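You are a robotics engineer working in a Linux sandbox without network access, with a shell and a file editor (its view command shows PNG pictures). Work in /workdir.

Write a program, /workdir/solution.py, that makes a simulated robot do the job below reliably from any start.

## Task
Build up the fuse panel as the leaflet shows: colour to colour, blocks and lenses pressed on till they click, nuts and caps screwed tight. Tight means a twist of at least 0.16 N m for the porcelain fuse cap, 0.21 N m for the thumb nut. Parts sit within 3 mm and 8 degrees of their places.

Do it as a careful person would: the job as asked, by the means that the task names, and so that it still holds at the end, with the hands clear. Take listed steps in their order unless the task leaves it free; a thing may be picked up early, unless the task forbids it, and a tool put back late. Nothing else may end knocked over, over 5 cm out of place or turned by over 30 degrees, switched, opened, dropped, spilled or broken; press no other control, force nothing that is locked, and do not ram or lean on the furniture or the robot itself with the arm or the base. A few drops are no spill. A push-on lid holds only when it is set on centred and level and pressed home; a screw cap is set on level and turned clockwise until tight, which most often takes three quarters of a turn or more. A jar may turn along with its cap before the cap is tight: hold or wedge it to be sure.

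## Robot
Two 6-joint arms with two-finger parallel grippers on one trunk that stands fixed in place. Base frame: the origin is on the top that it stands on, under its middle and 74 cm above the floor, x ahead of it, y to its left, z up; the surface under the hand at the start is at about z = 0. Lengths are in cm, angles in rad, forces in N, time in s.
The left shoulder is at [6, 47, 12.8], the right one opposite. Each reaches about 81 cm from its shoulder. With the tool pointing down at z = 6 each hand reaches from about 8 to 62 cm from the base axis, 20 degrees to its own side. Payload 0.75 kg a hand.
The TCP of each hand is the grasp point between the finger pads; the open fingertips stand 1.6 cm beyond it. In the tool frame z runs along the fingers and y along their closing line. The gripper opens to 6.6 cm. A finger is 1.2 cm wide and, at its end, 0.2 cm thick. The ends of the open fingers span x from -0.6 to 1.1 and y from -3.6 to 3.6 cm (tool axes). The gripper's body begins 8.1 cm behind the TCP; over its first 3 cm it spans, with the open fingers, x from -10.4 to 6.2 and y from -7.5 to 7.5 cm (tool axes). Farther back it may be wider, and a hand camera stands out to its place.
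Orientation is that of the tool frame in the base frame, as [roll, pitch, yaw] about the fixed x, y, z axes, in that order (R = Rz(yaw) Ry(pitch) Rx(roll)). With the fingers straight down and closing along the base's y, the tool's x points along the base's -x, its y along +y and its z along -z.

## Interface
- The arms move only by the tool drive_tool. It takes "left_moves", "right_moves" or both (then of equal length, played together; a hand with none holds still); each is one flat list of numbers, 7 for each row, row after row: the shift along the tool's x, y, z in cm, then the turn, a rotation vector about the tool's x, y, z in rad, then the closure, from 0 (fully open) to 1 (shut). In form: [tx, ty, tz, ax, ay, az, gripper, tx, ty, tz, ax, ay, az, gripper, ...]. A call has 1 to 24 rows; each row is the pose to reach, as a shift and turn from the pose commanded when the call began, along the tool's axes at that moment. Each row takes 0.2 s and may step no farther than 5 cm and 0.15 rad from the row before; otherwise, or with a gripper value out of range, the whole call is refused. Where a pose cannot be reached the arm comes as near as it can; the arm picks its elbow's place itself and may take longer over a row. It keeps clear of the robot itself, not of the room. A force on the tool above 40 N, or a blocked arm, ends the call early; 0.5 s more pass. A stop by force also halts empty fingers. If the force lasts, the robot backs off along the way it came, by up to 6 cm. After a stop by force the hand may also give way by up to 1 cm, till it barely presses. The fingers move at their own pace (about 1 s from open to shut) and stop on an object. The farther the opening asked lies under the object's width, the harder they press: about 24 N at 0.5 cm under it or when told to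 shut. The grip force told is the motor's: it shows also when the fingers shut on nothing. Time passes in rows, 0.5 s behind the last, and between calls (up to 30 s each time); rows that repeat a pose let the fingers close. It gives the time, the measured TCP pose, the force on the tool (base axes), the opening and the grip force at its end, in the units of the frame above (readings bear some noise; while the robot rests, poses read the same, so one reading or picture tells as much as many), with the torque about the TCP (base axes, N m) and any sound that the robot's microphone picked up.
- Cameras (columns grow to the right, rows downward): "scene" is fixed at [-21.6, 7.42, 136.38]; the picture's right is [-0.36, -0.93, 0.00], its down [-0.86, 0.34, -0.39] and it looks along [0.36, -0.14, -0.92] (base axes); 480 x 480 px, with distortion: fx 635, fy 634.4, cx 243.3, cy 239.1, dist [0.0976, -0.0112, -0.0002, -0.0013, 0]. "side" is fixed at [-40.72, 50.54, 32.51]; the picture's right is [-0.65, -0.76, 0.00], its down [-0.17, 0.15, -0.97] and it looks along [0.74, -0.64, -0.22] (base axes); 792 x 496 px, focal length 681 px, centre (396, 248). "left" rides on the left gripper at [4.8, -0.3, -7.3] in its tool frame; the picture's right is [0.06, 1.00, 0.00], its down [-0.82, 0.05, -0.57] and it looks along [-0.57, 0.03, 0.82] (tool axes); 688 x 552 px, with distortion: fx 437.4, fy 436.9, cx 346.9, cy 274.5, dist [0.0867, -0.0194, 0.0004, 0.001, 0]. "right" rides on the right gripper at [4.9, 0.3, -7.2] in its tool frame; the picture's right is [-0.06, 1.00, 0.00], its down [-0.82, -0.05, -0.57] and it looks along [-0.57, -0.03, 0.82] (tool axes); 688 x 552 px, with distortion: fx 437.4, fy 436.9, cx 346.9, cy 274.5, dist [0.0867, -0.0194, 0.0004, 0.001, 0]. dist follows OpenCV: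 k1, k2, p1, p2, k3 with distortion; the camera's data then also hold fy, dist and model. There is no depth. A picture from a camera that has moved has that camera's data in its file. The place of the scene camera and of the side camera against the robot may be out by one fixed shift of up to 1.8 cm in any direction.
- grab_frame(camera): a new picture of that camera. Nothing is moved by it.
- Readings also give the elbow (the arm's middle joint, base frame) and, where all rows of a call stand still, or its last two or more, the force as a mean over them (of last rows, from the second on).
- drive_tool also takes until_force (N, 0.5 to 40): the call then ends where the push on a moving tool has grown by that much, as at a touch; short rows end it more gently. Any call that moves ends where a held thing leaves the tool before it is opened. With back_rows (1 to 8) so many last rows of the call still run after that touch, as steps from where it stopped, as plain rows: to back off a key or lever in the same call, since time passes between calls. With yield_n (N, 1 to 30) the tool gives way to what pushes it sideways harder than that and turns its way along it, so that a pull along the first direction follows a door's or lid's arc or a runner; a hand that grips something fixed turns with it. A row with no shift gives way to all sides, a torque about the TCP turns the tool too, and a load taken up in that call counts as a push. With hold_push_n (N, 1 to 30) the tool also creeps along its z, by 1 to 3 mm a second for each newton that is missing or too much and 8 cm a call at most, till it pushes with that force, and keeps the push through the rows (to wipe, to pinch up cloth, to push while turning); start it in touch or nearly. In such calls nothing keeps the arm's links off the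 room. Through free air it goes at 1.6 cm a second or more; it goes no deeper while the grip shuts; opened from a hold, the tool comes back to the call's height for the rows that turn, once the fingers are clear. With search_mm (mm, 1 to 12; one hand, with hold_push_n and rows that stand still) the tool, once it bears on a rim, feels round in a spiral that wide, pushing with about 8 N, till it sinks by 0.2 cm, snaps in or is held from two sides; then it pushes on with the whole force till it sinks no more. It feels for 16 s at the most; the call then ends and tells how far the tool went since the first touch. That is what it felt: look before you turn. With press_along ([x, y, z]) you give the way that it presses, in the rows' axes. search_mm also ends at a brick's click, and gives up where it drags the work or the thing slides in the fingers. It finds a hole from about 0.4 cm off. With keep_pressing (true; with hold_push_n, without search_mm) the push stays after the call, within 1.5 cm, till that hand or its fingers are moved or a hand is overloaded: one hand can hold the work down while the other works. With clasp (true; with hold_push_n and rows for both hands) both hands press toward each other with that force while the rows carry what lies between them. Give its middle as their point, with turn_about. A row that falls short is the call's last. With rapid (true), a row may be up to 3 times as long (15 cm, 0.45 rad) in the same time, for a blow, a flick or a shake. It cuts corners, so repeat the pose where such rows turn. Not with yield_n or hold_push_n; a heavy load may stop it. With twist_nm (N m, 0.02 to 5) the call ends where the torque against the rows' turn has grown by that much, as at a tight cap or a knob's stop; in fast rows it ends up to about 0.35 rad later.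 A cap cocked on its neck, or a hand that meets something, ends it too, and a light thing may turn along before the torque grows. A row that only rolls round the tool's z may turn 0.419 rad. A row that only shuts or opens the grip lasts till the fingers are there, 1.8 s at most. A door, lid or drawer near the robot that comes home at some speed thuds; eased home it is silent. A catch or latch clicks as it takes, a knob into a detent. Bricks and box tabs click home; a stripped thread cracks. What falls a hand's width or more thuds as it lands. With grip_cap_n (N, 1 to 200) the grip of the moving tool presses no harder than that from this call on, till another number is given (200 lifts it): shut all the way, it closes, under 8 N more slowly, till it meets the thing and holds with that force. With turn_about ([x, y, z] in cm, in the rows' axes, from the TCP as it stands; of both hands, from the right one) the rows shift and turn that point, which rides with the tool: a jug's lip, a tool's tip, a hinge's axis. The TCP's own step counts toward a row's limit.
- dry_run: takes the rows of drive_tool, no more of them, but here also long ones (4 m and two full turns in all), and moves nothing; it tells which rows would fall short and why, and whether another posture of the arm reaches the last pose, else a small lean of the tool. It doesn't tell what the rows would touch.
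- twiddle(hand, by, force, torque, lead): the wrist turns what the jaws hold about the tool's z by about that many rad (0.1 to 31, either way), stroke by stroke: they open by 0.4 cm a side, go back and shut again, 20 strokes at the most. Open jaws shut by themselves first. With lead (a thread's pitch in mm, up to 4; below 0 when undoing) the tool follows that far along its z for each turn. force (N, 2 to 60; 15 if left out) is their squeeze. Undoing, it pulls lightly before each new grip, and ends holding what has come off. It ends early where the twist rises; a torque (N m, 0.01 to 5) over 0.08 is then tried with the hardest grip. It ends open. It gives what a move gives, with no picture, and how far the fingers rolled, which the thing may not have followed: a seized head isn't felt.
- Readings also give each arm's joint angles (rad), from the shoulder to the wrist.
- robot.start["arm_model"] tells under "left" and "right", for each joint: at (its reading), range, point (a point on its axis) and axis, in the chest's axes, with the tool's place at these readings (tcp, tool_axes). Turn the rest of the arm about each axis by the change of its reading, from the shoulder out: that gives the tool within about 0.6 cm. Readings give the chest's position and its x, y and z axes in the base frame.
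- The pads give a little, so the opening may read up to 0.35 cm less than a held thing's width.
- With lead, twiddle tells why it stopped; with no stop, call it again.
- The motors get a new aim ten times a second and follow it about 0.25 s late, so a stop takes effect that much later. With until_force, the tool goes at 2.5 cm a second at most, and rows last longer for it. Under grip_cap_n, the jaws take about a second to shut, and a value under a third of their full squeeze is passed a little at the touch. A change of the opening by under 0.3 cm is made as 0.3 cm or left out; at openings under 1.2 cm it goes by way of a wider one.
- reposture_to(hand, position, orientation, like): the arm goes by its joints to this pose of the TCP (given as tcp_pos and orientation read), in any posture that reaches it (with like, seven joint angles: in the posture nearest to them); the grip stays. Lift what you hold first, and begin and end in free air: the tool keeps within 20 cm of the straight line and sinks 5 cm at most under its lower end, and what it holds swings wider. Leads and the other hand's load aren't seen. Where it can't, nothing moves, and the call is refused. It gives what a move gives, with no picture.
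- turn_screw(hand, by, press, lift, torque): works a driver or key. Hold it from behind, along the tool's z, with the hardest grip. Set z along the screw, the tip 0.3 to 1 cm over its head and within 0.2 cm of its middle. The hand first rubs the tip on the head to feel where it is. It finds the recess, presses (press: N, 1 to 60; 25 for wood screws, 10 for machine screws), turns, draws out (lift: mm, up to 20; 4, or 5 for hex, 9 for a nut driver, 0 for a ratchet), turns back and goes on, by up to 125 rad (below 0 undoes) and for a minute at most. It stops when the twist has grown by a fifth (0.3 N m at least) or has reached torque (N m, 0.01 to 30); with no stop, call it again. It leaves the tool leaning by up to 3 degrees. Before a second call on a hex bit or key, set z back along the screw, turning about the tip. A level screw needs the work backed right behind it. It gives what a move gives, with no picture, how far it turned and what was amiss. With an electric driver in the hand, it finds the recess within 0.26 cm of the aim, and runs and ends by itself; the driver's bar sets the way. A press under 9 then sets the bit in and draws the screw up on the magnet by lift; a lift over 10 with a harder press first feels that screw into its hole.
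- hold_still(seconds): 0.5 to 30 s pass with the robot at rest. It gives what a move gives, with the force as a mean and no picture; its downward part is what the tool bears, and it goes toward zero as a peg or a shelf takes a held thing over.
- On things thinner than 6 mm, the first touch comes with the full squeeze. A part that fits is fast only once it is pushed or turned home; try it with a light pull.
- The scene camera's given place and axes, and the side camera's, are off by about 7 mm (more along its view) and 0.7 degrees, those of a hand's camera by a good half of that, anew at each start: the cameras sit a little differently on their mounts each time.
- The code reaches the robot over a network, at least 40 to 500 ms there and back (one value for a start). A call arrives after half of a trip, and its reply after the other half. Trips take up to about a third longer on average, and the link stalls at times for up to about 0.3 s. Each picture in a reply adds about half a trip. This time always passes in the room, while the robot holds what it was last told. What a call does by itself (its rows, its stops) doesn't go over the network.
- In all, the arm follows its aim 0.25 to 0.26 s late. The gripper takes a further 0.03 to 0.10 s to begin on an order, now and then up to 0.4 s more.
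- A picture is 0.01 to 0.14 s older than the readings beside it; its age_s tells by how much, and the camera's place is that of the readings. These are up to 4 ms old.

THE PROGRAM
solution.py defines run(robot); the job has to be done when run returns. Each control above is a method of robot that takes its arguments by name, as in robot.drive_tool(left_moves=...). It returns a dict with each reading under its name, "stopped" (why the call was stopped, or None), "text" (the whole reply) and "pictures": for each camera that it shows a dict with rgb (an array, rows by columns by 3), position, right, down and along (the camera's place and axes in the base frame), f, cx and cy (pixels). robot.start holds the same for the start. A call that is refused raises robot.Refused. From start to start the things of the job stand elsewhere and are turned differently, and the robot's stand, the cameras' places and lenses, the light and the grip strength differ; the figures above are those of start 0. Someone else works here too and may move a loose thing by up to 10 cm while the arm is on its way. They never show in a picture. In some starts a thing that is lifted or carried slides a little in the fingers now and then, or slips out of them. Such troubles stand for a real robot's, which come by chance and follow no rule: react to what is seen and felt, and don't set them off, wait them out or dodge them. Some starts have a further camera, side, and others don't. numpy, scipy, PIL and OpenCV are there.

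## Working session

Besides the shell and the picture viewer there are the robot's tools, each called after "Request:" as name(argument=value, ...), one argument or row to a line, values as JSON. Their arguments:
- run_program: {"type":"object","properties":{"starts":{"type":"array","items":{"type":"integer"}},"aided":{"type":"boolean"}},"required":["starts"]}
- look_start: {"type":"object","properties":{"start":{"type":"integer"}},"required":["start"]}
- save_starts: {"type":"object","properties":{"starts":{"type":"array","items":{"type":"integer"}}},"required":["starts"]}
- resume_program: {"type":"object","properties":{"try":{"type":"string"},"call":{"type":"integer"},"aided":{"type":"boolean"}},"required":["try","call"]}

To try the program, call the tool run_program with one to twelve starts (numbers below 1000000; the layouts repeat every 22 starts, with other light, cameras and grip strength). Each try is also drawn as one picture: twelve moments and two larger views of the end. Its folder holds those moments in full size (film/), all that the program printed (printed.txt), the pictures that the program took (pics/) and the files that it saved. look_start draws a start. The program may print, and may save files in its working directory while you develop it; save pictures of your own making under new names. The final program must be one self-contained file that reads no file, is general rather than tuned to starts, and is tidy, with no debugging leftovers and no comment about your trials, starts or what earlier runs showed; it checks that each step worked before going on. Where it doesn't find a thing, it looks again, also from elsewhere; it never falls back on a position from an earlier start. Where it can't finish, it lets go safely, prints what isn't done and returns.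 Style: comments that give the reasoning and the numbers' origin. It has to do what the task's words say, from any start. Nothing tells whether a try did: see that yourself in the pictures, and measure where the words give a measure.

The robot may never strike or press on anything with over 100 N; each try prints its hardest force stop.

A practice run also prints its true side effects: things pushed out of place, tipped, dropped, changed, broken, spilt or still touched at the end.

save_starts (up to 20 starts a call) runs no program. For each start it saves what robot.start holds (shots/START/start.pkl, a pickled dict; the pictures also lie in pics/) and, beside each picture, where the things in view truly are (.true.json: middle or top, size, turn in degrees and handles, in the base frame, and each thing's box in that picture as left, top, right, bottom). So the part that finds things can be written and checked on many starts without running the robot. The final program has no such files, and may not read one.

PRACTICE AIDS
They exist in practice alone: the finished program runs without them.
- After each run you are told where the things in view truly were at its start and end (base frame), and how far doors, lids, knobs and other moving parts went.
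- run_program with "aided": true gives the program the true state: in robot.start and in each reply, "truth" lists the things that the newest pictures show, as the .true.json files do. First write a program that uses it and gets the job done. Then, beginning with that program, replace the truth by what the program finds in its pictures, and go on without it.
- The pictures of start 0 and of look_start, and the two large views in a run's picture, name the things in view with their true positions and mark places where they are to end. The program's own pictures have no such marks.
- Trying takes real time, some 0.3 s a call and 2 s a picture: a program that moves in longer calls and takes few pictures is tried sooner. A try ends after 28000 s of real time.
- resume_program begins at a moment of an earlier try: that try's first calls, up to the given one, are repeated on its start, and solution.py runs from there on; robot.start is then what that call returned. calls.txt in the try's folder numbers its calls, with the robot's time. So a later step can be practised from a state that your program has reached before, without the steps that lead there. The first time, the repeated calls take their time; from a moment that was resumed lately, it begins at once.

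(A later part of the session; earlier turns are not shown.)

```bash
cd /workdir; cat src/s1_geometry.py src/s2_models.py
```

```text
from collections import namedtuple
from contextlib import suppress
from copy import copy
from dataclasses import dataclass, replace
from functools import lru_cache
from itertools import combinations, groupby, islice, product

import cv2
import numpy as np
from scipy.optimize import least_squares
from scipy.spatial.transform import Rotation

cv2.setNumThreads(1)


class Trouble(Exception):
    """A step did not work out; the message says which."""


class Slipped(Trouble):
    """The robot reports that the held thing has left the fingers."""


# ---------------------------------------------------------------- geometry
# Poses are 4 x 4 matrices; lengths are in cm, angles in rad.

X, Y, Z = np.eye(3)
norm = np.linalg.norm


def rot_x(a):
    c, s = np.cos(a), np.sin(a)
    return np.array([[1, 0, 0], [0, c, -s], [0, s, c]])


def rot_y(a):
    c, s = np.cos(a), np.sin(a)
    return np.array([[c, 0, s], [0, 1, 0], [-s, 0, c]])


def rot_z(a):
    c, s = np.cos(a), np.sin(a)
    return np.array([[c, -s, 0], [s, c, 0], [0, 0, 1]])


def rot(vector):
    return cv2.Rodrigues(np.array(vector, float))[0]


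def rotvec(R):
    return Rotation.from_matrix(R).as_rotvec()


def pose(R=np.eye(3), p=(0, 0, 0)):
    T = np.eye(4)
    T[:3, :3], T[:3, 3] = R, p
    return T


def shift(x=0., y=0., z=0.):
    return pose(p=(x, y, z))


def inv(T):
    return pose(T[:3, :3].T, -T[:3, :3].T @ T[:3, 3])


def apply(T, points):
    return np.asarray(points) @ T[:3, :3].T + T[:3, 3]


def nudged(T, step):
    """T shifted by step[:3] and turned about its own origin by step[3:], in the outer axes."""
    return pose(rot(step[3:]) @ T[:3, :3], T[:3, 3] + step[:3])


def difference(T, origin):
    """The step that nudges origin to T."""
    return np.r_[T[:3, 3] - origin[:3, 3], rotvec(T[:3, :3] @ origin[:3, :3].T)]


def angle_between(a, b):
    return np.arccos(np.clip(a @ b / norm(a) / norm(b), -1, 1))


def swing(a, b):
    """The smallest rotation that takes the direction a to the direction b."""
    axis = np.cross(a, b)
    return rot(axis / max(norm(axis), 1e-9) * angle_between(a, b))


def yaw_of(T):
    return np.arctan2(T[1, 0], T[0, 0])


def level(T):
    """The nearest pose that lies flat on the table."""
    return pose(rot_z(yaw_of(T)), T[:3, 3] * [1, 1, 0])


def wrap(a):
    return (a + np.pi) % (2 * np.pi) - np.pi


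DOWN = np.diag([-1., 1., -1.])      # fingers straight down, closing along y


# -------------------------------------------------------------- kinematics
# Link lengths and joint ranges are those of robot.start["arm_model"]. Of its
# seven joints the third never moves; the other six are a waist, a shoulder,
# an elbow and a spherical wrist.

UPPER_ARM = np.array([5.955, 0., 30.])
FOREARM = 30.
HAND = 19.975
# Inside the true ranges by a margin for the readings' errors. The elbow is
# kept bent and the wrist on one side of its singularity, so that every pose
# has one posture and straight joint paths join all postures.
JOINT_LOW = np.array([-2.95, -1.75, .45, -1.95, .3, -2.98])
JOINT_HIGH = np.array([2.95, 1.2, 3., 1.95, 2.17, 2.98])


def links(shoulder, q):
    """Elbow, wrist, the six joint axes and the tool's pose at the joint angles q."""
    waist = rot_z(q[0])
    upper = waist @ rot_y(q[1])
    fore = upper @ rot_y(q[2])
    rolled = fore @ rot_z(q[3])
    tool = rolled @ rot_y(q[4]) @ rot_z(q[5])
    elbow = shoulder + upper @ UPPER_ARM
    wrist = elbow + FOREARM * fore[:, 2]
    axes = np.array([Z, waist[:, 1], waist[:, 1], fore[:, 2], rolled[:, 1], tool[:, 2]])
    return elbow, wrist, axes, pose(tool, wrist + HAND * tool[:, 2])


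def forward(shoulder, q):
    return links(shoulder, q)[3]


def inverse(shoulder, T):
    """The joint angles for the tool pose T, or None beyond the arm's length."""
    x, y, z = T[:3, 3] - HAND * T[:3, 2] - shoulder
    upper, crook = norm(UPPER_ARM), np.arctan2(UPPER_ARM[0], UPPER_ARM[2])
    cosine = (x * x + y * y + z * z - upper ** 2 - FOREARM ** 2) / (2 * upper * FOREARM)
    if abs(cosine) > 1:
        return None
    bend = np.arccos(cosine)
    q0, q2 = np.arctan2(y, x), bend + crook
    q1 = np.arctan2(np.hypot(x, y), z) - crook - np.arctan2(FOREARM * np.sin(bend),
                                                            upper + FOREARM * cosine)
    W = (rot_z(q0) @ rot_y(q1 + q2)).T @ T[:3, :3]
    return np.array([q0, q1, q2, np.arctan2(W[1, 2], W[0, 2]),
                     np.arccos(np.clip(W[2, 2], -1, 1)), np.arctan2(W[2, 1], -W[2, 0])])


def jacobian(shoulder, q, point):
    """Shift of a point that rides on the tool, and the tool's turn, per rad of each joint."""
    elbow, wrist, axes, _ = links(shoulder, q)
    pivots = np.array([shoulder, shoulder, elbow, wrist, wrist, wrist])
    return np.r_[np.cross(axes, point - pivots).T, axes.T]


def weight_torque(shoulder, q):
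    """Torque (N m) of the arm's own weight about each joint, for links of about 0.75 kg."""
    elbow, wrist, axes, tool = links(shoulder, q)
    pivots = np.array([shoulder, shoulder, elbow, wrist, wrist, wrist])
    torque = np.zeros(6)
    for centre, joints in (((shoulder + elbow) / 2, 2), ((elbow + wrist) / 2, 3),
                           (wrist + 9 * tool[:3, 2], 6)):
        lever = (centre - pivots[:joints]) / 100
        torque[:joints] += 7.3 * (lever[:, 0] * axes[:joints, 1] - lever[:, 1] * axes[:joints, 0])
    return torque


# ------------------------------------------------------------------ models
# A model is a list of convex shapes. Dimensions were measured by fitting
# these shapes to hand-camera pictures from many sides.

# layer: higher ones cover lower ones. foot: edges below this z lie in their
# own shadow and are not used. facing: a flat mark that shows to this side only.
# glossy: a flat face that may mirror a lamp.
Shape = namedtuple('Shape', 'points colour layer foot facing glossy',
                   defaults=(0, -99., None, False))


def lathe(profile, x=0., y=0., sides=32):
    """Points of a body of revolution with the given (radius, z) profile."""
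    a = np.arange(sides) * 2 * np.pi / sides
    return np.concatenate([np.c_[x + r * np.cos(a), y + r * np.sin(a), np.full(sides, z)]
                           for r, z in profile])


def box(x, y, size_x, size_y, bottom, top, rounding=0.):
    signs = np.array(list(product((-1, 1), repeat=3)))
    half = np.array([size_x, size_y, top - bottom]) / 2 - rounding
    corners = signs * half + [x, y, (bottom + top) / 2]
    if not rounding:
        return corners
    octant = [[np.cos(a) * np.cos(e), np.sin(a) * np.cos(e), np.sin(e)]
              for a in np.radians([0, 30, 60, 90]) for e in np.radians([0, 30, 60])] + [Z]
    return (corners[:, None] + rounding * signs[:, None] * np.array(octant)).reshape(-1, 3)


# The panel's frame: x along the board, y toward the sockets, z = 0 on the table.
BOARD = (26., 13.6, 1.4)
SOCKETS = {'green': (-6.5, 3.), 'red': (0., 3.), 'blue': (6.5, 3.)}
CLIPS = {'blue': (-10.8, 2.6), 'green': (10.8, 2.6)}
LAMPS = [(-6.5, -4.2), (0., -4.2), (6.5, -4.2)]
STUDS = [(-10.8, -4.2), (10.8, -4.2)]
POSTS = [(-10.8, 6.25), (10.8, 6.25)]
NECK_TOP, SPACER_TOP, BULB_TOP, STUD_TOP = 4.01, 3.95, 5.49, 5.96
PLATE, RIB_Y, RIB_TOP = .3, -1., 1.7        # the cover's thickness, and the rib that it is held by


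def bare_panel():
    top = BOARD[2]
    shapes = [Shape(box(0, 0, 25.91, 13.55, 0, top, .08), 'board', 0, 1.)]
    for x, y in SOCKETS.values():
        shapes += [Shape(box(x, y, 5.15, 5.15, top, 3.01, .2), 'white', 2, 2.5),
                   Shape(lathe([(1.65, 3.01), (1.65, 3.91), (1.55, NECK_TOP)], x, y), 'brass', 3),
                   Shape(lathe([(1.35, NECK_TOP)], x, y), 'any', 3)]
    for x, y in LAMPS:
        shapes += [Shape(lathe([(.71, top), (.71, 4.37)], x, y), 'black', 4),
                   Shape(lathe([(.54, 4.37), (.54, 5.16), (.38, BULB_TOP)], x, y), 'bulb', 4)]
    for colour, (x, y) in CLIPS.items():
        shapes.append(Shape(box(x, y, 1.43, 4.6, top, top), colour, 1))
        for end in (-1, 1):
            shapes += [Shape(box(x, y + end * 2.1, 2.2, 1.1, top, 2.), 'any', 2),
                       Shape(box(x, y + end * 2.51, 2.2, .28, 2., 2.), 'steel', 2.5)]
    for places, radius in ((STUDS, .8), (POSTS, .4)):
        for x, y in places:
            shapes += [Shape(lathe([(radius, top), (radius, SPACER_TOP)], x, y), 'any', 4),
                       Shape(lathe([(radius, SPACER_TOP)], x, y), 'steel', 4)]
    for x, y in STUDS:
        shapes.append(Shape(lathe([(.39, SPACER_TOP), (.39, 5.76), (.24, STUD_TOP)], x, y),
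                            'steel', 4))
    return shapes


def disc(radius, z, colour, x=0., y=0., layer=0, side=1, glossy=False):
    return Shape(lathe([(radius, z)], x, y), colour, layer, facing=side * Z, glossy=glossy)


@lru_cache(maxsize=None)
def part_model(kind, colour):
    """A part's shapes, upright as it is built in, with z = 0 at its underside."""
    if kind == 'ring':
        return [Shape(lathe([(1.24, 0), (1.24, 1.78)]), 'dark ' + colour, foot=.5),
                disc(1.24, 1.78, colour, glossy=True), disc(.57, 1.58, 'black', layer=1),
                disc(.57, 0, 'black', layer=1, side=-1)]
    if kind == 'nut':
        return [Shape(lathe([(.85, 0), (.85, .5)]), 'brass', foot=.3),
                Shape(lathe([(1.46, .5), (1.46, 1.5)]), 'dark brass', foot=.3),
                disc(1.46, 1.5, 'brass', glossy=True), disc(.42, 1.5, 'dark brass'),
                disc(1.46, .5, 'brass', side=-1, glossy=True), disc(.45, 0, 'black', side=-1)]
    if kind == 'lens':
        return [Shape(lathe([(1.04, 0), (1.04, 1.66), (.84, 1.97), (.3, 2.1)]), 'orange'),
                disc(.72, 0, 'any', side=-1)]
    if kind == 'block':
        return [Shape(box(0, 0, 1.485, 4.6, 0, 2.06, .1), colour)] + [
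            disc(.26, 2.1, 'brass', y=y, layer=1) for y in (-1.45, -.48, .48, 1.45)]
    if kind == 'cartridge':
        body = [(.5, 0, 1.25, 'any'), (1.04, 1.25, 2.2, 'dark white'), (1.04, 2.2, 3.75, colour),
                (1.04, 3.75, 4.5, 'white'), (.9, 4.5, 4.8, 'steel')]
        return [Shape(lathe([(r, low), (r, high)]), coat, glossy=coat == 'steel')
                for r, low, high, coat in body] + [disc(.535, 4.8, colour)]
    if kind == 'cap':
        return [Shape(lathe([(1.97, 0), (1.97, 1.42)]), 'brass'), disc(1.75, 0, 'any', side=-1),
                Shape(lathe([(2.07, 1.42), (2.07, 5.3), (1.77, 5.8)]), 'white'),
                disc(1.77, 5.8, 'white'), disc(.66, 5.8, 'dark grey')]
    # The cover, in the frame of the panel that it fits.
    shapes = [Shape(box(0, 0, 26, 13.6, PLATE, PLATE), 'grey'),
              Shape(box(0, RIB_Y, 17.5, .8, PLATE, RIB_TOP), 'any', 2)]
    for name, (x, y) in SOCKETS.items():
        shapes += [Shape(lathe([(2.79, PLATE)], x, y + .03, 64), name, 1),
                   Shape(lathe([(2.4, PLATE)], x, y + .03, 64), 'any', 1)]
    return shapes + [disc(radius, PLATE, 'table', x, y, 1)
                     for places, radius in ((LAMPS, .83), (STUDS, .47)) for x, y in places]


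def placed(model, T, layer, floor):
    """What shows above a floor of a model that is moved into another model's frame."""
    shapes = [s._replace(points=apply(T, s.points), layer=layer + s.layer / 100, foot=floor + .1,
                         facing=None if s.facing is None else T[:3, :3] @ s.facing) for s in model]
    return [s._replace(points=np.maximum(s.points, [-99, -99, floor]))
            for s in shapes if s.points[:, 2].max() > floor + .05]


def muted(model):
    """Shapes that hide what lies behind them, but whose own edges are not used."""
    return [shape._replace(colour='any') for shape in model]


def panel_model(built):
    """The panel with the parts built in. Their edges are not used, as they sit with some play."""
    model = bare_panel()
    layer, floor = 4, NECK_TOP
    for cover in (part for part in built if part.kind == 'cover'):
        # Little of the panel itself shows now, so it is located by its cover.
        layer, floor = 9, cover.pose[2, 3] + PLATE
        plate = [shape._replace(points=apply(cover.pose, shape.points), layer=(5, 6, 9)[shape.layer],
                                colour='any' if shape.colour == 'table' else shape.colour)
                 for shape in cover.model]
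        standing = placed([shape for shape in model if shape.layer == 4], np.eye(4), layer, floor)
        model = muted(model + standing) + plate
    for part in built:
        if part.kind == 'block':
            model += muted(placed(part.model, part.pose, 2.7, 2.))
        elif part.kind != 'cover':
            model += muted(placed(part.model, part.pose, layer, floor))
    return model


def finger_shapes(width):
    """The edges of both fingers that the hand's camera sees, in the tool's frame."""
    blade = np.array([[.873, 0, 1.6], [.873, .132, 1.6], [-.13, 0, 1.586],
                      [-2.148, .565, -4], [1.585, 1.782, -2]])
    return [Shape((blade + [0, width / 2, 0]) * [1, side, 1], 'black', foot=-1.95)
            for side in (-1, 1)]


def finger_screens(width):
    """Hulls that cover all of the fingers and their carriages in the hand's picture."""
    blade = [[.873, 0, 1.6], [.873, .132, 1.6], [-.13, 0, 1.586], [-3.05, .82, -6.5], [1.98, 2.7, -4]]
    carriage = [[2.52, .6, -4.2], [2.52, 9, -4.2], [-3.05, 9, -6.5], [-3.05, .82, -6.5]]
    return [(np.array(hull) + [0, width / 2, 0]) * [1, side, 1]
            for hull in (blade, carriage) for side in (-1, 1)]
```

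```bash
cd /workdir; cat src/s3_vision.py
```

```text
# ------------------------------------------------------------------ vision
# Things are located by drawing their model into the picture and moving it
# until its outlines lie on colour edges.

# Typical colours, once a picture is balanced so that the table reads as listed.
COLOURS = dict(table=(150, 150, 112), board=(86, 61, 46), white=(200, 185, 154),
               brass=(160, 115, 45), red=(170, 48, 38), green=(68, 130, 62), blue=(58, 82, 135),
               orange=(215, 100, 12), black=(30, 24, 19), bulb=(182, 167, 131),
               steel=(140, 126, 100), grey=(155, 145, 128), glare=(245, 240, 195), any=(0, 0, 0))
# Upright walls get about half the light of the faces on top.
COLOURS.update({'dark ' + name: tuple(.55 * np.array(COLOURS[name]))
                for name in ('red', 'green', 'blue', 'brass', 'grey')})
COLOURS.update({'dark white': (160, 147, 120), 'polished': (110, 76, 28)})
COLOUR_INDEX = {name: i for i, name in enumerate(COLOURS)}
ANY, GLARE = COLOUR_INDEX['any'], COLOUR_INDEX['glare']


def hues(rgb):
    """Greenness and warmth: colour ratios that do not change with the brightness."""
    r, g, b = np.moveaxis(np.log(rgb + np.float32(4)), -1, 0)
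    return g - (r + b) / 2, (r - b) / 2


def white_balance(views):
    """Gains that give the table, the one pale green surface in these views, its listed colour."""
    rgb = np.concatenate([view.rgb[::6, ::6][~view.hidden[::6, ::6]] for view in views])
    green, warm = hues(rgb)
    table = (green > .07) & (green < .2) & (abs(warm - .11) < .17) & (rgb[:, 1] > 50)
    return (COLOURS['table'] / np.median(rgb[table], axis=0)).astype(np.float32)


def classify(rgb):
    """Name each pixel of a balanced picture by the index of a colour."""
    green, warm = hues(rgb)         # both are 0.14 for the table
    red = warm - green              # log of R / G
    bright = rgb[..., 1]
    rules = (('black', rgb.max(-1) < 38),
             ('blue', warm < -.08),
             ('green', (red < -.14) & (green > .22)),
             ('orange', (red > .55) & (green > .03) & (warm > .75)),
             ('red', (red > .55) & (green < -.13)),
             ('brass', (warm > .36) & (green > .17)),
             ('glare', (bright > 225) & (warm > .17)),
             ('table', (abs(green - .15) < .055) & (abs(warm - .14) < .13)),
             ('white', (abs(green - .04) < .06) & (abs(warm - .11) < .17) & (bright > 70)))
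    return np.select([rule for _, rule in rules], [COLOUR_INDEX[name] for name, _ in rules],
                     ANY).astype(np.uint8)


def tint(rgb):
    """Two hue coordinates and a brightness, scaled so that 1 is a clear difference."""
    total = rgb.sum(-1, keepdims=True) + 30
    return np.concatenate([(rgb[..., :1] - rgb[..., 1:2]) / total * 10,
                           (rgb[..., 2:] - rgb[..., 1:2]) / total * 10, np.log(total) * 1.2], -1)


TINTS = tint(np.array(list(COLOURS.values()), np.float32))
# Polished brass mirrors the room: its hue tells much, its brightness little.
TINT_WEIGHTS = np.array([(1, 1, .15 if name == 'polished' else 1) for name in COLOURS], np.float32)


@lru_cache(maxsize=2)
def straightening(size, f, fy, cx, cy, distortion):
    lens = np.array([[f, 0, cx], [0, fy, cy], [0, 0, 1]])
    ideal = np.array([[f, 0, cx], [0, f, cy], [0, 0, 1]])
    return cv2.initUndistortRectifyMap(lens, np.array(distortion), None, ideal, size, cv2.CV_32FC1)


def camera_pose(picture):
    return pose(np.array([picture[k] for k in ('right', 'down', 'along')]).T, picture['position'])


class View:
    """A hand camera's picture, freed of distortion, with the arm's readings at the time."""

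    def __init__(self, arm, picture):
        self.arm, self.read, self.joints, self.width = arm, arm.read, arm.joints, arm.width
        self.f, self.centre = picture['f'], np.array([picture['cx'], picture['cy']])
        self.size = picture['rgb'].shape[1::-1]
        maps = straightening(self.size, self.f, picture.get('fy', self.f), *self.centre,
                             tuple(picture.get('dist', np.zeros(5))))
        rgb = cv2.remap(picture['rgb'], *maps, cv2.INTER_CUBIC, borderMode=cv2.BORDER_REPLICATE)
        self.rgb = cv2.GaussianBlur(rgb, (0, 0), .7)
        self.rim = (np.minimum(*maps) < 1) | (maps[0] > self.size[0] - 2) | (maps[1] > self.size[1] - 2)
        self.refresh()

    def refresh(self):
        """Work out the camera's place and what the fingers hide from the arm's calibration."""
        self.tool = self.arm.corrected(self.read, self.joints)
        self.camera = self.tool @ self.arm.mount
        self.gain, self.known_classes = self.arm.gain, None
        hidden = self.rim.astype(np.uint8)
        for hull in finger_screens(self.width):
            uv = self.pixels(apply(inv(self.arm.mount), hull))
            cv2.fillConvexPoly(hidden, cv2.convexHull(np.round(uv).astype(np.int32)), 1)
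        margin = 7 if self.arm.calibrated else 41
        self.hidden = cv2.dilate(hidden, np.ones((margin, margin), np.uint8)) > 0

    @property
    def classes(self):
        if self.known_classes is None:
            self.known_classes = classify(self.rgb * self.gain)
        return self.known_classes

    def shows(self, *colours):
        return np.isin(self.classes, [COLOUR_INDEX[name] for name in colours]) & ~self.hidden

    def window(self, point, radius):
        """The part of the view round a point in the room, which is quicker to work on."""
        seen = apply(inv(self.camera), point)
        half = radius * self.f * norm(seen) / max(seen[2], 1) ** 2 + 12
        uv = self.pixels(seen)
        u0, v0 = np.clip(uv - half, 0, np.array(self.size) - 12).astype(int)
        u1, v1 = np.clip(uv + half, [u0 + 12, v0 + 12], self.size).astype(int)
        part = copy(self)
        part.centre, part.size = self.centre - [u0, v0], (u1 - u0, v1 - v0)
        part.rgb, part.rim, part.hidden, part.known_classes = (
            None if picture is None else picture[v0:v1, u0:u1]
            for picture in (self.rgb, self.rim, self.hidden, self.known_classes))
        return part

    def pixels(self, in_camera):
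        return in_camera[..., :2] / np.maximum(in_camera[..., 2:], .5) * self.f + self.centre

    def project(self, points):
        return self.pixels(apply(inv(self.camera), points))

    def inside(self, uv, margin=0):
        return ((uv >= margin) & (uv <= np.array(self.size) - 1 - margin)).all(-1)

    def sees(self, points):
        uv = self.project(np.atleast_2d(points))
        ok = self.inside(uv)
        u, v = np.round(uv[ok]).astype(int).T
        ok[ok] = ~self.hidden[v, u]
        return ok

    def ground(self, uv, z):
        """Where the rays through the pixels uv meet the height z."""
        uv = np.asarray(uv, float)
        rays = np.concatenate([(uv - self.centre) / self.f, np.ones_like(uv[..., :1])], -1)
        rays = rays @ self.camera[:3, :3].T
        eye = self.camera[:3, 3]
        return eye + rays * (z - eye[2]) / np.minimum(rays[..., 2:], -1e-3)

    def sample(self, uv):
        uv = uv.astype(np.float32)
        return self.gain * cv2.remap(self.rgb, uv[..., 0], uv[..., 1], cv2.INTER_LINEAR,
                                     borderMode=cv2.BORDER_REPLICATE)


def paint(view, model, to_camera):
    """Draw the shapes back to front: the picture of their indices, and their silhouettes."""
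    eye = inv(to_camera)[:3, 3]

    def nearness(i):
        points = model[i].points
        low, high = points.min(0), points.max(0)
        return (model[i].layer, -round(norm((low + high)[:2] / 2 - eye[:2]), 2),
                -max(low[2] - eye[2], eye[2] - high[2], 0), i)

    labels = np.full(view.size[::-1], -1, np.int16)
    silhouettes = []
    for i in sorted(range(len(model)), key=nearness):
        shape = model[i]
        if shape.facing is not None and (eye - shape.points[0]) @ shape.facing <= 0:
            continue
        points = apply(to_camera, shape.points)
        uv = view.pixels(points)
        if points[:, 2].min() < 1 or (uv.max(0) < 0).any() or (uv.min(0) > view.size).any():
            continue
        hull = cv2.convexHull(uv.astype(np.float32), returnPoints=False)[:, 0]
        cv2.fillConvexPoly(labels, np.round(uv[hull] * 16).astype(np.int32), i, shift=4)
        hull = np.r_[hull, hull[0]]
        silhouettes.append((i, shape.points[hull], uv[hull], points[hull, 2]))
    return labels, silhouettes


# Sample points on a model's visible outlines, with the colours expected on both sides.
Outline = namedtuple('Outline', 'points uv normals inner outer glossy')


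def outline(view, model, to_camera, behind='table', spacing=6., hidden=None):
    labels, silhouettes = paint(view, model, to_camera)
    if not silhouettes:
        return None
    rank = np.full(len(model) + 1, -1)
    points, normals, shape = [], [], []
    for order, (i, corners, uv, depth) in enumerate(silhouettes):
        rank[i] = order
        edges = np.diff(uv, axis=0)
        lengths = np.hypot(*edges.T) + 1e-9
        ends = np.r_[0, np.cumsum(lengths)]
        along = np.arange(spacing / 2, ends[-1], spacing)
        k = np.searchsorted(ends, along) - 1
        part = (along - ends[k]) / lengths[k]
        part = (part * depth[k] / (part * depth[k] + (1 - part) * depth[k + 1]))[:, None]
        points.append(corners[k] * (1 - part) + corners[k + 1] * part)
        normals.append(edges[k, ::-1] * [1, -1] / lengths[k, None])
        shape.append(np.full(len(k), i))
    points, normals, shape = map(np.concatenate, (points, normals, shape))
    uv = view.pixels(apply(to_camera, points))
    ok = view.inside(uv, 4) & (points[:, 2] > np.array([s.foot for s in model])[shape])
    points, normals, shape, uv = points[ok], normals[ok], shape[ok], uv[ok]

    def beside(picture, distance):
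        u, v = np.round(uv + distance * normals).astype(int).T
        return picture[v, u]

    colour = np.array([COLOUR_INDEX[s.colour] for s in model] + [COLOUR_INDEX[behind]])
    beyond = beside(labels, 2.5)
    inner, outer = colour[shape], colour[beyond]
    ok = (beside(labels, -2) == shape) & (rank[beyond] < rank[shape])
    ok &= (inner != outer) & (inner != ANY) & ~beside(view.hidden if hidden is None else hidden, 0)
    if ok.sum() < 10:
        return None
    glossy = np.array([s.glossy for s in model] + [False])[[shape, beyond],]
    return Outline(points[ok], uv[ok], normals[ok], inner[ok], outer[ok], glossy[:, ok])


def edge_scores(view, line, reach):
    """For each sample, how well each place along its normal looks like the expected edge."""
    steps = np.arange(-reach - 3, reach + 4)
    places = line.uv[:, None] + steps[:, None] * line.normals[:, None]
    aside = 1.2 * line.normals[:, None, ::-1] * [1, -1]
    profile = (view.sample(places + aside) + view.sample(places - aside)) / 2
    tints = tint(profile)
    inner, outer = (tints[:, :-6] + tints[:, 1:-5]) / 2, (tints[:, 6:] + tints[:, 5:-1]) / 2
    slope = norm(profile[:, 2:] - profile[:, :-2], axis=2)
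    before, here, after = slope[:, 1:-3], slope[:, 2:-2], slope[:, 3:-1]
    summit = np.clip((before - after) / (2 * np.minimum(before - 2 * here + after, -1e-3)), -.5, .5)
    unknown = (line.outer == ANY)[:, None]

    def likeness(inner_colour, outer_colour):
        want_inner, want_outer = TINTS[inner_colour][:, None], TINTS[outer_colour][:, None]
        weight = (TINT_WEIGHTS[inner_colour] * TINT_WEIGHTS[outer_colour])[:, None]
        miss_inner = (weight * (inner - want_inner) ** 2).sum(2)
        miss_outer = np.where(unknown, .5, (weight * (outer - want_outer) ** 2).sum(2))
        change = np.where(unknown[..., None], outer - inner, weight * (want_outer - want_inner))
        contrast = ((outer - inner) * change).sum(2) / ((change ** 2).sum(2) + 1e-2)
        return np.clip(2 * contrast, 0, 1) / (1 + miss_inner / 1.5) / (1 + miss_outer / 1.5)

    score = likeness(line.inner, line.outer)
    if line.glossy.any():
        glaring = np.where(line.glossy, GLARE, [line.inner, line.outer])
        score = np.maximum(score, .6 * likeness(*glaring))
    return score * here / (here + 8) * ((here >= before) & (here > after)), steps[3:-3] + summit


def sensitivity(view, camera, T, line):
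    """Each sample's place along its normal (px), and its change per step of the pose T."""
    levers = line.points @ T[:3, :3].T
    seen = apply(inv(camera), levers + T[:3, 3])
    depth = seen[:, 2:]
    pull = np.c_[line.normals, -(line.normals * seen[:, :2]).sum(1, keepdims=True) / depth]
    pull = (pull * view.f / depth) @ camera[:3, :3].T
    return (view.pixels(seen) * line.normals).sum(1), np.c_[pull, np.cross(levers, pull)]


# quality: the share of the outline that lies on a fitting edge, 0.75 to 0.9 at best.
# information: the inverse covariance of the pose that the edges alone give.
Fit = namedtuple('Fit', 'pose quality count information')


def fit(view, model, guess, spread, reaches=(24, 10, 4), camera=None, start=None, **drawing):
    """Fit a model's pose to the picture, drawn toward the guess as its spread says."""
    camera = view.camera if camera is None else camera
    prior = np.diag(1 / np.square(spread))
    T = guess if start is None else start
    for reach in reaches:
        line = outline(view, model, inv(camera) @ T, **drawing)
        if line is None:
            return Fit(T, 0., 0, np.zeros((6, 6)))
        score, offset = edge_scores(view, line, reach)
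        best = np.argsort(-score, 1)[:, :3]
        score = np.take_along_axis(score, best, 1)
        edges = (line.uv * line.normals).sum(1)[:, None] + np.take_along_axis(offset, best, 1)
        # Each sample weighs its three best edges; the tolerance narrows as the model settles.
        for tolerance in np.geomspace(reach / 2, max(reach / 10, .7), 7):
            places, J = sensitivity(view, camera, T, line)
            miss = edges - places[:, None]
            weights = score * np.exp(-miss ** 2 / (2 * tolerance ** 2))
            weights /= weights.sum(1, keepdims=True) + .08
            information = J.T @ (J * weights.sum(1, keepdims=True)) / (2 * tolerance) ** 2
            gradient = J.T @ (weights * miss).sum(1) / (2 * tolerance) ** 2
            T = nudged(T, np.linalg.solve(information + prior,
                                          gradient + prior @ difference(guess, T)))
    return Fit(T, weights.sum(1).mean(), len(weights), information)


def scan(view, model, guess, span, camera=None, **drawing):
    """The best pose on a grid of +-span (three of its six are not 0), as a start for fit."""
    camera = view.camera if camera is None else camera
    line = outline(view, model, inv(camera) @ guess, spacing=10, **drawing)
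    if line is None:
        return guess
    J = sensitivity(view, camera, guess, line)[1].astype(np.float32)
    counts = np.minimum(span * np.sqrt((J ** 2).mean(0)) / 2, 14).astype(int)
    ticks = [np.linspace(-s, s, 2 * n + 1) if n else [0] for s, n in zip(span, counts)]
    steps = np.stack(np.meshgrid(*ticks), -1).reshape(-1, 6).astype(np.float32)
    reach = 80
    score = edge_scores(view, line, reach)[0].astype(np.float32)
    score = cv2.blur(cv2.dilate(score, np.ones((1, 5), np.uint8)), (5, 1))
    score[:, [0, -1]] = 0
    total = sum(row[np.clip(steps @ pull + reach + .5, 0, 2 * reach).astype(int)]
                for row, pull in zip(score, J))
    return nudged(guess, steps[total.argmax()])


PLAIN = ('white', 'brass', 'red', 'green', 'blue', 'orange')


def agreement(view, model, T):
    """How well the model's coloured areas match the picture (0 to 1), and the share in sight."""
    labels = paint(view, model, inv(view.camera) @ T)[0]
    names = [s.colour.removeprefix('dark ') for s in model]
    wanted = np.array([COLOUR_INDEX[n] if n in PLAIN else ANY for n in names] + [ANY])
    # Walls, and flat faces that stand on edge, take on the table's colour, so they count for less.
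    on_edge = [s.facing is not None and abs(T[2, :3] @ s.facing) < .5 for s in model]
    weight = np.array([(.1 if edge else .3 if s.colour != n else 1.) * (n in PLAIN)
                       for s, n, edge in zip(model, names, on_edge)] + [0.], np.float32)[labels]
    body, seen = labels >= 0, ~view.hidden
    if not (body & seen).any():
        return 0., 0.
    classes = view.classes
    hits = np.where(classes == wanted[labels], 1., .6 * (classes == GLARE))
    distance = cv2.distanceTransform((~body).astype(np.uint8), cv2.DIST_L2, 3)
    near = (distance > 1.5) & (distance < .7 * view.f / norm(T[:3, 3] - view.camera[:3, 3]))
    spill = np.isin(classes[near & seen], wanted[wanted != ANY]).sum()
    points = np.concatenate([s.points for s in model])[::5]
    return ((hits * weight)[seen].sum() / (weight[seen].sum() + spill + 1),
            view.sees(apply(T, points)).mean())
```

```bash
cd /workdir; cat src/s4_arm.py src/s5_parts.py
```

```text
# -------------------------------------------------------------------- arms

# Friction holds each joint until the command leads it by about this much (rad).
DEAD_BAND = np.array([.005, .007, .0075, .002, .002, .0055])
FULL_WIDTH = 6.6
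SHOULDERS = {'left': np.array([6., 47., 12.8]), 'right': np.array([6., -47., 12.8])}


def read_pose(reply, hand):
    roll, pitch, yaw = reply[hand + '_orientation']
    return pose(rot_z(yaw) @ rot_y(pitch) @ rot_x(roll), reply[hand + '_tcp_pos'])


class Arm:
    """One arm, addressed by true poses: it allows for the readings' errors and for friction."""

    def __init__(self, robot, hand):
        self.robot, self.hand = robot, hand
        self.shoulder = SHOULDERS[hand]
        self.signs = np.array([-1, 1, 1, -1, 1, -1]) if hand == 'left' else np.ones(6)
        self.take(robot.start)
        self.given_mount = inv(self.read) @ camera_pose(robot.start['pictures'][hand])
        self.mount = self.given_mount
        self.offset, self.flex = np.zeros(6), np.zeros(6)
        self.gain = np.ones(3, np.float32)
        self.fingers, self.sightings, self.calibrated = None, [], False
        self.play = np.zeros(6)         # how far the command leads each joint
        self.opening = FULL_WIDTH       # the opening last asked for
        self.heard = ''                 # the sounds since this was last emptied

    def take(self, reply):
        self.reply = reply
        self.read = read_pose(reply, self.hand)
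        self.joints = np.delete(reply[self.hand + '_joint angles'], 2) * self.signs
        self.width = reply[self.hand + '_width']

    def error(self, q):
        """By how much the true joint angles exceed the readings."""
        return self.offset + self.flex * weight_torque(self.shoulder, q)

    def corrected(self, read, joints):
        return (read @ inv(forward(self.shoulder, joints))
                @ forward(self.shoulder, joints + self.error(joints)))

    @property
    def tool(self):
        return self.corrected(self.read, self.joints)

    @property
    def posture(self):
        q = inverse(self.shoulder, self.tool)
        return self.joints + self.error(self.joints) if q is None else q

    def leeway(self, q):
        """How far each joint is from the nearer end of its range."""
        return np.minimum(q - self.offset - JOINT_LOW, JOINT_HIGH - q + self.offset)

    def solve(self, T):
        """The true joint angles for a tool pose, or None if it is out of range."""
        q = inverse(self.shoulder, T)
        return q if q is not None and self.leeway(q).min() > 0 else None

    def look(self):
        picture = self.robot.grab_frame(camera=self.hand)['pictures'][self.hand]
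        return View(self, picture)

    def drive(self, steps, **options):
        """One call through poses in the tool's frame; False if a stop that was asked for ends it."""
        rows = [[*step[:3, 3], *rotvec(step[:3, :3]), 1 - self.opening / FULL_WIDTH]
                for step in steps]
        try:
            self.take(self.robot.drive_tool(**{self.hand + '_moves': np.ravel(rows).tolist()},
                                            **options))
        except self.robot.Refused as refusal:
            raise Trouble(f'a move of the {self.hand} arm was refused: {refusal}') from None
        self.heard += self.reply.get('heard') or ''
        stopped = self.reply['stopped']
        if stopped or 'hold_push_n' in options:
            self.play = np.zeros(6)
        if stopped and 'left the tool' in stopped:
            raise Slipped(f'a part slipped out of the {self.hand} hand')
        if stopped and not options.keys() & {'until_force', 'twist_nm', 'search_mm'}:
            raise Trouble(f'the {self.hand} arm was stopped: {stopped}')
        return not stopped

    def strides(self, path):
        """Each step of a joint path in rows: a row may go 5 cm and turn 0.15 rad."""
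        poses = [forward(self.shoulder, q) for q in path]
        steps = np.array([difference(b, a) for a, b in zip(poses, poses[1:])])
        return np.maximum(norm(steps[:, :3], axis=1) / 4.8, norm(steps[:, 3:], axis=1) / .144)

    def follow(self, path, speed=.85, **options):
        """Go through true joint angles at a share of the top speed, easing in and out."""
        here, play = self.posture, self.play
        path = np.array([here, *path])
        distance = np.r_[0, np.cumsum(self.strides(path) + 1e-6)]
        count = int(distance[-1] / speed + min(1.5, 4 * distance[-1])) + 1
        ramp = np.minimum(np.minimum(np.arange(count) + 1, np.arange(count, 0, -1) * .8), 2)
        marks = np.cumsum(ramp) / ramp.sum() * distance[-1]
        stations = np.array([np.interp(marks, distance, joint) for joint in path.T]).T
        commands = [here - self.error(here) + play]
        turning_point = here
        for q in stations:
            # The command leads each joint by its dead band, the way it has to go.
            moving = abs(q - turning_point) > .0006
            play = np.where(moving, DEAD_BAND * np.sign(q - turning_point), play)
            turning_point = np.where(moving, q, turning_point)
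            command = q - self.error(q) + play
            pieces = int(self.strides([commands[-1], command])[0]) + 1
            commands += list(np.linspace(commands[-1], command, pieces + 1)[1:])
        # A joint that is left at the edge of its dead band creeps on, so the lead is taken back.
        commands += [commands[-1], commands[-1] - .8 * play]
        poses = [forward(self.shoulder, q) for q in commands]
        while len(poses) > 1:
            # About 20 rows a call keep its whole turn under half a revolution.
            count = 20 if len(poses) > 23 else len(poses) - 1
            if not self.drive([inv(poses[0]) @ T for T in poses[1:count + 1]], **options):
                return False
            poses = poses[count:]
        # After a short move, what a joint fell short by still lies in its play.
        small = abs(path - here).max(0) < .03
        self.play = np.clip(.2 * play + small * (path[-1] - self.posture), -DEAD_BAND, DEAD_BAND)
        return True

    def line(self, start, end):
        """Joint angles along the straight line between two poses, or None if out of range."""
        step = difference(end, start)
        count = int(max(norm(step[:3]), 15 * norm(step[3:]))) + 1
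        path = [self.solve(nudged(start, step * (i + 1) / count)) for i in range(count)]
        return None if any(q is None for q in path) else path

    def slide(self, T, speed=.5, **options):
        path = self.line(self.tool, T)
        if path is None:
            raise Trouble(f'the {self.hand} arm cannot reach that far')
        return self.follow(path, speed, **options)

    def settle(self, T, point=np.zeros(3), tolerance=.03, tries=5):
        """Bring a point that rides on the tool to where the tool pose T puts it.

        The big joints stick and slip by a millimetre or so; the last of the
        sideways error is taken out with the wrist, which tilts the tool by 0.3
        degrees for each millimetre.
        """
        for _ in range(tries):
            tool = self.tool
            miss = np.r_[apply(T, point) - apply(tool, point), difference(T, tool)[3:]]
            if norm(miss[:3]) > .25 or norm(miss[3:]) > .03:
                self.slide(T)
            elif norm(miss[:2]) > tolerance or abs(miss[5]) > tolerance / 5:
                q = self.posture
                J = jacobian(self.shoulder, q, apply(tool, point))[[0, 1, 5], 3:]
                self.follow([q + np.r_[0, 0, 0, np.linalg.solve(J, miss[[0, 1, 5]])]])
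            else:
                break

    def set_opening(self, opening, **options):
        self.opening = float(np.clip(opening, 0, FULL_WIDTH))
        self.drive([np.eye(4)], **options)

    def press(self, force, seconds=1., aside=np.zeros(3), **options):
        """Push straight down with a force, and shift the command sideways meanwhile."""
        R = self.tool[:3, :3]
        return self.drive([shift(*aside @ R)] * round(seconds * 5), hold_push_n=force,
                          press_along=(-R[2]).tolist(), **options)

    @property
    def twist(self):
        """The torque (N m) that the wrist exerts, clockwise from above."""
        return -self.read[:3, 2] @ self.reply[self.hand + '_torque']

    def find_fingers(self, views):
        """Where the open fingers truly are, in the tool's frame that the given mount implies."""
        view = copy(views[0])
        view.rgb = np.mean([v.rgb for v in views], axis=0).astype(np.uint8)     # blurs all else
        model = finger_shapes(view.width)
        drawing = dict(camera=self.given_mount, behind='any', hidden=view.rim)
        start = np.eye(4)
        for span in (1.1, .6):
            start = scan(view, model, start, span * np.array([1, 1, 1, 0, 0, 0]), **drawing)
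        return fit(view, model, np.eye(4), [.5] * 3 + [.006] * 3, (10, 6, 4, 3), start=start,
                   spacing=4, **drawing)

    def note_panel(self, view, found):
        """Keep a sighting of the panel for the calibration."""
        # The arm's own scatter, 0.3 mm and 0.1 degrees at the hand, as it shows at the panel.
        lever = np.eye(6)
        lever[:3, 3:] = np.cross(np.eye(3), found.pose[:3, 3] - view.tool[:3, 3]).T
        scatter = lever @ np.diag(np.square([.03] * 3 + [.002] * 3)) @ lever.T
        self.sightings.append((view.read, view.joints, view.camera, found.pose,
                               whitening(found.information, scatter)))

    def misses(self, x, panel):
        """Adopt the calibration x; how far the fingers and the panel then are from their pictures.

        x holds the joints' offsets, their flex per N m and the mount's error,
        in units of their usual spread.
        """
        self.offset = x[:6] * [.02, .02, .02, .05, .05, .05]
        self.flex = [0, 0, .0008, -.0055, -.006, 0] + x[6:12] * [0, .0005, .001, .002, .002, 0]
        self.mount = nudged(self.given_mount, x[12:] * [.4, .4, .4, .01, .01, .01])
        weight = whitening(self.fingers.information, np.diag(np.square([.015] * 3 + [.002] * 3)))
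        rows = [weight @ difference(self.given_mount @ inv(self.mount), self.fingers.pose)]
        for read, joints, assumed, seen, weight in self.sightings:
            camera = self.corrected(read, joints) @ self.mount
            rows.append(weight @ difference(assumed @ inv(camera) @ panel, seen))
        return np.concatenate(rows)


def whitening(information, scatter):
    covariance = np.linalg.inv(information + 1e-3 * np.eye(6)) + scatter
    return np.linalg.cholesky(np.linalg.inv(covariance)).T


def calibrate(arms, guess):
    """Calibrate the arms so that all their sightings show one panel, flat on the table."""
    def panel(x):
        return nudged(guess, x[:6] * [3, 3, .02, .001, .001, .2])

    def misses(x):
        own = x[6:].reshape(-1, 18)
        return np.concatenate([x] + [arm.misses(y, panel(x)) for arm, y in zip(arms, own)])

    x = least_squares(misses, np.zeros(6 + 18 * len(arms)), loss='soft_l1', f_scale=2,
                      max_nfev=15).x
    misses(x)
    for arm in arms:
        arm.calibrated = True
    return panel(x)


# ------------------------------------------------------------------- parts

# width: between the fingers when it is built in. waist: height of the middle
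# of its coloured area, where it is also held when it is only moved.
Kind = namedtuple('Kind', 'width height waist')
KINDS = {'block': Kind(1.485, 2.06, 1.03), 'ring': Kind(2.48, 1.78, 1.),
         'cartridge': Kind(2.08, 4.8, 3.2), 'nut': Kind(2.92, 1.5, .85),
         'lens': Kind(2.08, 2.1, 1.), 'cap': Kind(4.14, 5.8, 3.6), 'cover': Kind(.8, RIB_TOP, 0.)}
# Which parts a patch of each colour may belong to. Caps come first, since
# their brass collars would pass for nuts.
SEEDS = {'white': ('cap',), 'red': ('ring', 'cartridge'), 'green': ('ring', 'cartridge', 'block'),
         'blue': ('ring', 'cartridge', 'block'), 'orange': ('lens',), 'brass': ('nut',)}
ON_TABLE = (1., 1., .03, .004, .004, .3)        # spread of a pose that rests on the table
ROUGHLY = (3., 3., 3., .1, .1, .1)              # the same, seen by an arm not yet calibrated


@dataclass(eq=False)
class Part:
    kind: str
    colour: str
    pose: np.ndarray
    score: float = 0.       # how well it matched its best picture: 0.8 and more when sure
    distance: float = 30.   # from where that was taken
    screws: float = 0.      # a block's: evidence that its screws are where its pose says

    def __str__(self):
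        return f'{self.colour} {self.kind}'

    @property
    def model(self):
        return part_model(self.kind, self.colour)

    @property
    def points(self):
        return apply(self.pose, np.concatenate([shape.points for shape in self.model]))

    @property
    def waist(self):
        return apply(self.pose, [0, 0, KINDS[self.kind].waist])

    @property
    def footprint(self):
        return cv2.convexHull(self.points[:, :2].astype(np.float32))

    @property
    def upright(self):
        return self.pose[2, 2] > .9

    @property
    def trust(self):
        """Ranks rival readings of one thing.

        From afar a squat part may seem to lie on its side, and a cap explains
        more of a picture than the nut that its collar resembles.
        """
        unlikely = not self.upright and self.kind in ('ring', 'nut', 'lens')
        return self.score - self.distance * (.01 + .004 * unlikely) + .15 * (self.kind == 'cap')

    def resting(self, R, x, y):
        """This part turned to R and lying on the table, with its waist above (x, y)."""
        part = replace(self, pose=pose(R))
        part.pose[:3, 3] = [x, y, 0] - np.r_[part.waist[:2], part.points[:, 2].min()]
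        return part


def rests(kind):
    """The ways that a part can lie on a table, as lists of rotations 30 degrees apart."""
    def headings(R, count):
        return [rot_z(k * np.pi / 6) @ R for k in range(count)]

    if kind == 'block':     # which face bears the screws is settled afterwards
        return [headings(np.eye(3), 6), headings(rot_y(np.pi / 2), 12),
                headings(rot_x(np.pi / 2), 12)]
    ways = [[np.eye(3)], headings(rot_y(np.pi / 2), 12)]
    return ways + [[rot_x(np.pi)]] if kind in ('cap', 'lens', 'nut') else ways


def screw_evidence(view, block):
    """Above 0 if the view shows that the block's screws are where its pose says, else below."""
    evidence = 0.
    for side in (1, -1):
        spots = apply(block.pose, [[0, y, 1.03 + side * 1.07] for y in (-1.45, -.48, .48, 1.45)])
        sight = view.camera[:3, 3] - spots.mean(0)
        facing = side * block.pose[:3, 2] @ sight / norm(sight)
        uv = view.project(spots[view.sees(spots)])
        if facing < .2 or len(uv) < 2:
            continue
        around = np.mgrid[-2:3, -2:3].reshape(2, -1).T * 20 / norm(sight)
        green, warm = hues(view.sample(uv[:, None] + around))
        brass = ((warm - green > .05) & (warm > .2)).any(1).mean()
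        if brass > .5 or norm(sight) < 38:      # from farther off they may be too small to show
            evidence += side * (2 * brass - 1) * min(facing * 60 / norm(sight), 2)
    return evidence


def with_screws(block, evidence):
    """The block, turned over if that is what the evidence says."""
    over = shift(z=KINDS['block'].height) @ pose(rot_y(np.pi)) if evidence < 0 else np.eye(4)
    return replace(block, pose=block.pose @ over, screws=abs(evidence))


def measure(view, part, reaches=(10, 4)):
    """The part with its pose on the table refined and scored in this view."""
    window = view.window(part.waist, KINDS[part.kind].height / 2 + 2.6)
    guess = shift(z=-part.points[:, 2].min()) @ part.pose
    found = fit(window, part.model, guess, ON_TABLE, reaches, spacing=4)
    part = replace(part, pose=found.pose, distance=norm(part.waist - view.camera[:3, 3]))
    if part.kind == 'block':
        part = with_screws(part, screw_evidence(window, part))
    match, in_sight = agreement(window, part.model, part.pose)
    return replace(part, score=np.sqrt(match * min(found.quality / .7, 1)) * min(in_sight + .3, 1))


def lined_up(view, part, middle):
    """The part shifted so that one of its own patches of colour lies round the pixel middle."""
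    labels = paint(view, part.model, inv(view.camera) @ part.pose)[0]
    coloured = np.array([shape.colour.endswith(part.colour) for shape in part.model] + [False])
    stats, middles = cv2.connectedComponentsWithStats(coloured[labels].astype(np.uint8))[2:]
    height = part.waist[2]
    return [replace(part, pose=shift(*view.ground(middle, height) - view.ground(own, height))
                    @ part.pose)
            for own, area in zip(middles[1:], stats[1:, cv2.CC_STAT_AREA]) if area > 12]


def identify(view, colour, middle):
    """The part and pose that best explain the patch of colour round the pixel middle."""
    def match(part):
        return agreement(view, part.model, part.pose)[0]

    place = view.ground(middle, 1.5)
    view = view.window(place, 6)
    middle = view.project(place)
    options = []
    for kind in SEEDS[colour]:
        for way in rests(kind):
            tries = [Part(kind, colour, np.eye(4)).resting(R, 0, 0) for R in way]
            under = view.ground(middle, tries[0].waist[2])
            best = max((replace(part, pose=shift(*under[:2]) @ part.pose) for part in tries),
                       key=match)
            options.append(max([best] + lined_up(view, best, middle), key=match))
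    options = sorted(((match(part), part) for part in options), key=lambda entry: -entry[0])
    measured = [measure(view, part, (16, 8, 4)) for share, part in options[:3]
                if share > max(.25, .7 * options[0][0])]
    return max(measured, key=lambda part: part.trust, default=None)


def patches(view, colour, smallest=.4, largest=40.):
    """The patches of a colour whose area (cm2) is in range: their middle pixels, largest first."""
    mask = view.shows(*((colour, 'glare') if colour == 'brass' else (colour,))).astype(np.uint8)
    mask = cv2.morphologyEx(mask, cv2.MORPH_OPEN, np.ones((3, 3), np.uint8))
    count, labels, stats, middles = cv2.connectedComponentsWithStats(mask)
    found = []
    for i in 1 + np.argsort(-stats[1:, cv2.CC_STAT_AREA]):
        scale = norm(view.ground(middles[i], 1.5) - view.camera[:3, 3]) / view.f
        if smallest < stats[i, cv2.CC_STAT_AREA] * scale ** 2 < largest and scale * view.f < 62:
            found.append(middles[i])
    return found


def on_open_table(view, middle):
    """Whether the table shows round this pixel, as it does not round a printed or fixed thing."""
    circle = lathe([(2.6, 0), (3.4, 0)], *view.ground(middle, 1.)[:2], sides=16)
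    u, v = np.round(view.project(circle[view.sees(circle)])).astype(int).T
    return len(u) > 8 and (view.classes[v, u] == COLOUR_INDEX['table']).mean() > .4


def silhouette(view, points):
    """The pixels that the hull of these points covers."""
    mask = np.zeros(view.size[::-1], np.uint8)
    seen = apply(inv(view.camera), points)
    if seen[:, 2].max() > 1:
        hull = cv2.convexHull(np.round(view.pixels(seen)).astype(np.int32))
        cv2.fillConvexPoly(mask, hull, 1)
    return mask > 0


def vanished(view, part):
    """Whether the view shows bare table where the part was."""
    if view.sees(part.points[::5]).mean() < .5 or norm(part.waist - view.camera[:3, 3]) > 45:
        return False
    window = view.window(part.waist, 15 if part.kind == 'cover' else 5)
    place = silhouette(window, part.points) & ~window.hidden
    return place.sum() > 50 and window.shows('table')[place].mean() > .8


def find_plate(view, model, height, spread):
    """Fit the panel or the cover, starting from any two of its three coloured marks."""
    marks = {colour: [view.ground(middle, height) for middle in patches(view, colour, .5, 12)]
             for colour in SOCKETS}
    guesses = []
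    for first, second in combinations(SOCKETS, 2):
        a, b = np.array([[*SOCKETS[colour], height] for colour in (first, second)])
        for p, q in product(marks[first], marks[second]):
            if abs(norm(q - p) / norm(b - a) - 1) < .2:
                R = rot_z(np.arctan2(*(q - p)[1::-1]) - np.arctan2(*(b - a)[1::-1]))
                guess = pose(R, (p + q) / 2 - R @ (a + b) / 2)
                if all(norm(difference(guess, other) * [1, 1, 1, 9, 9, 9]) > 1.5
                       for other in guesses):
                    guesses.append(guess)
    span = np.array([1.5, 1.5, 0, 0, 0, .12])
    fits = [fit(view, model, guess, spread, start=scan(view, model, guess, span))
            for guess in guesses]
    return max((found for found in fits if found.quality > .6 and found.count > 100),
               key=lambda found: found.quality * found.count, default=None)
```

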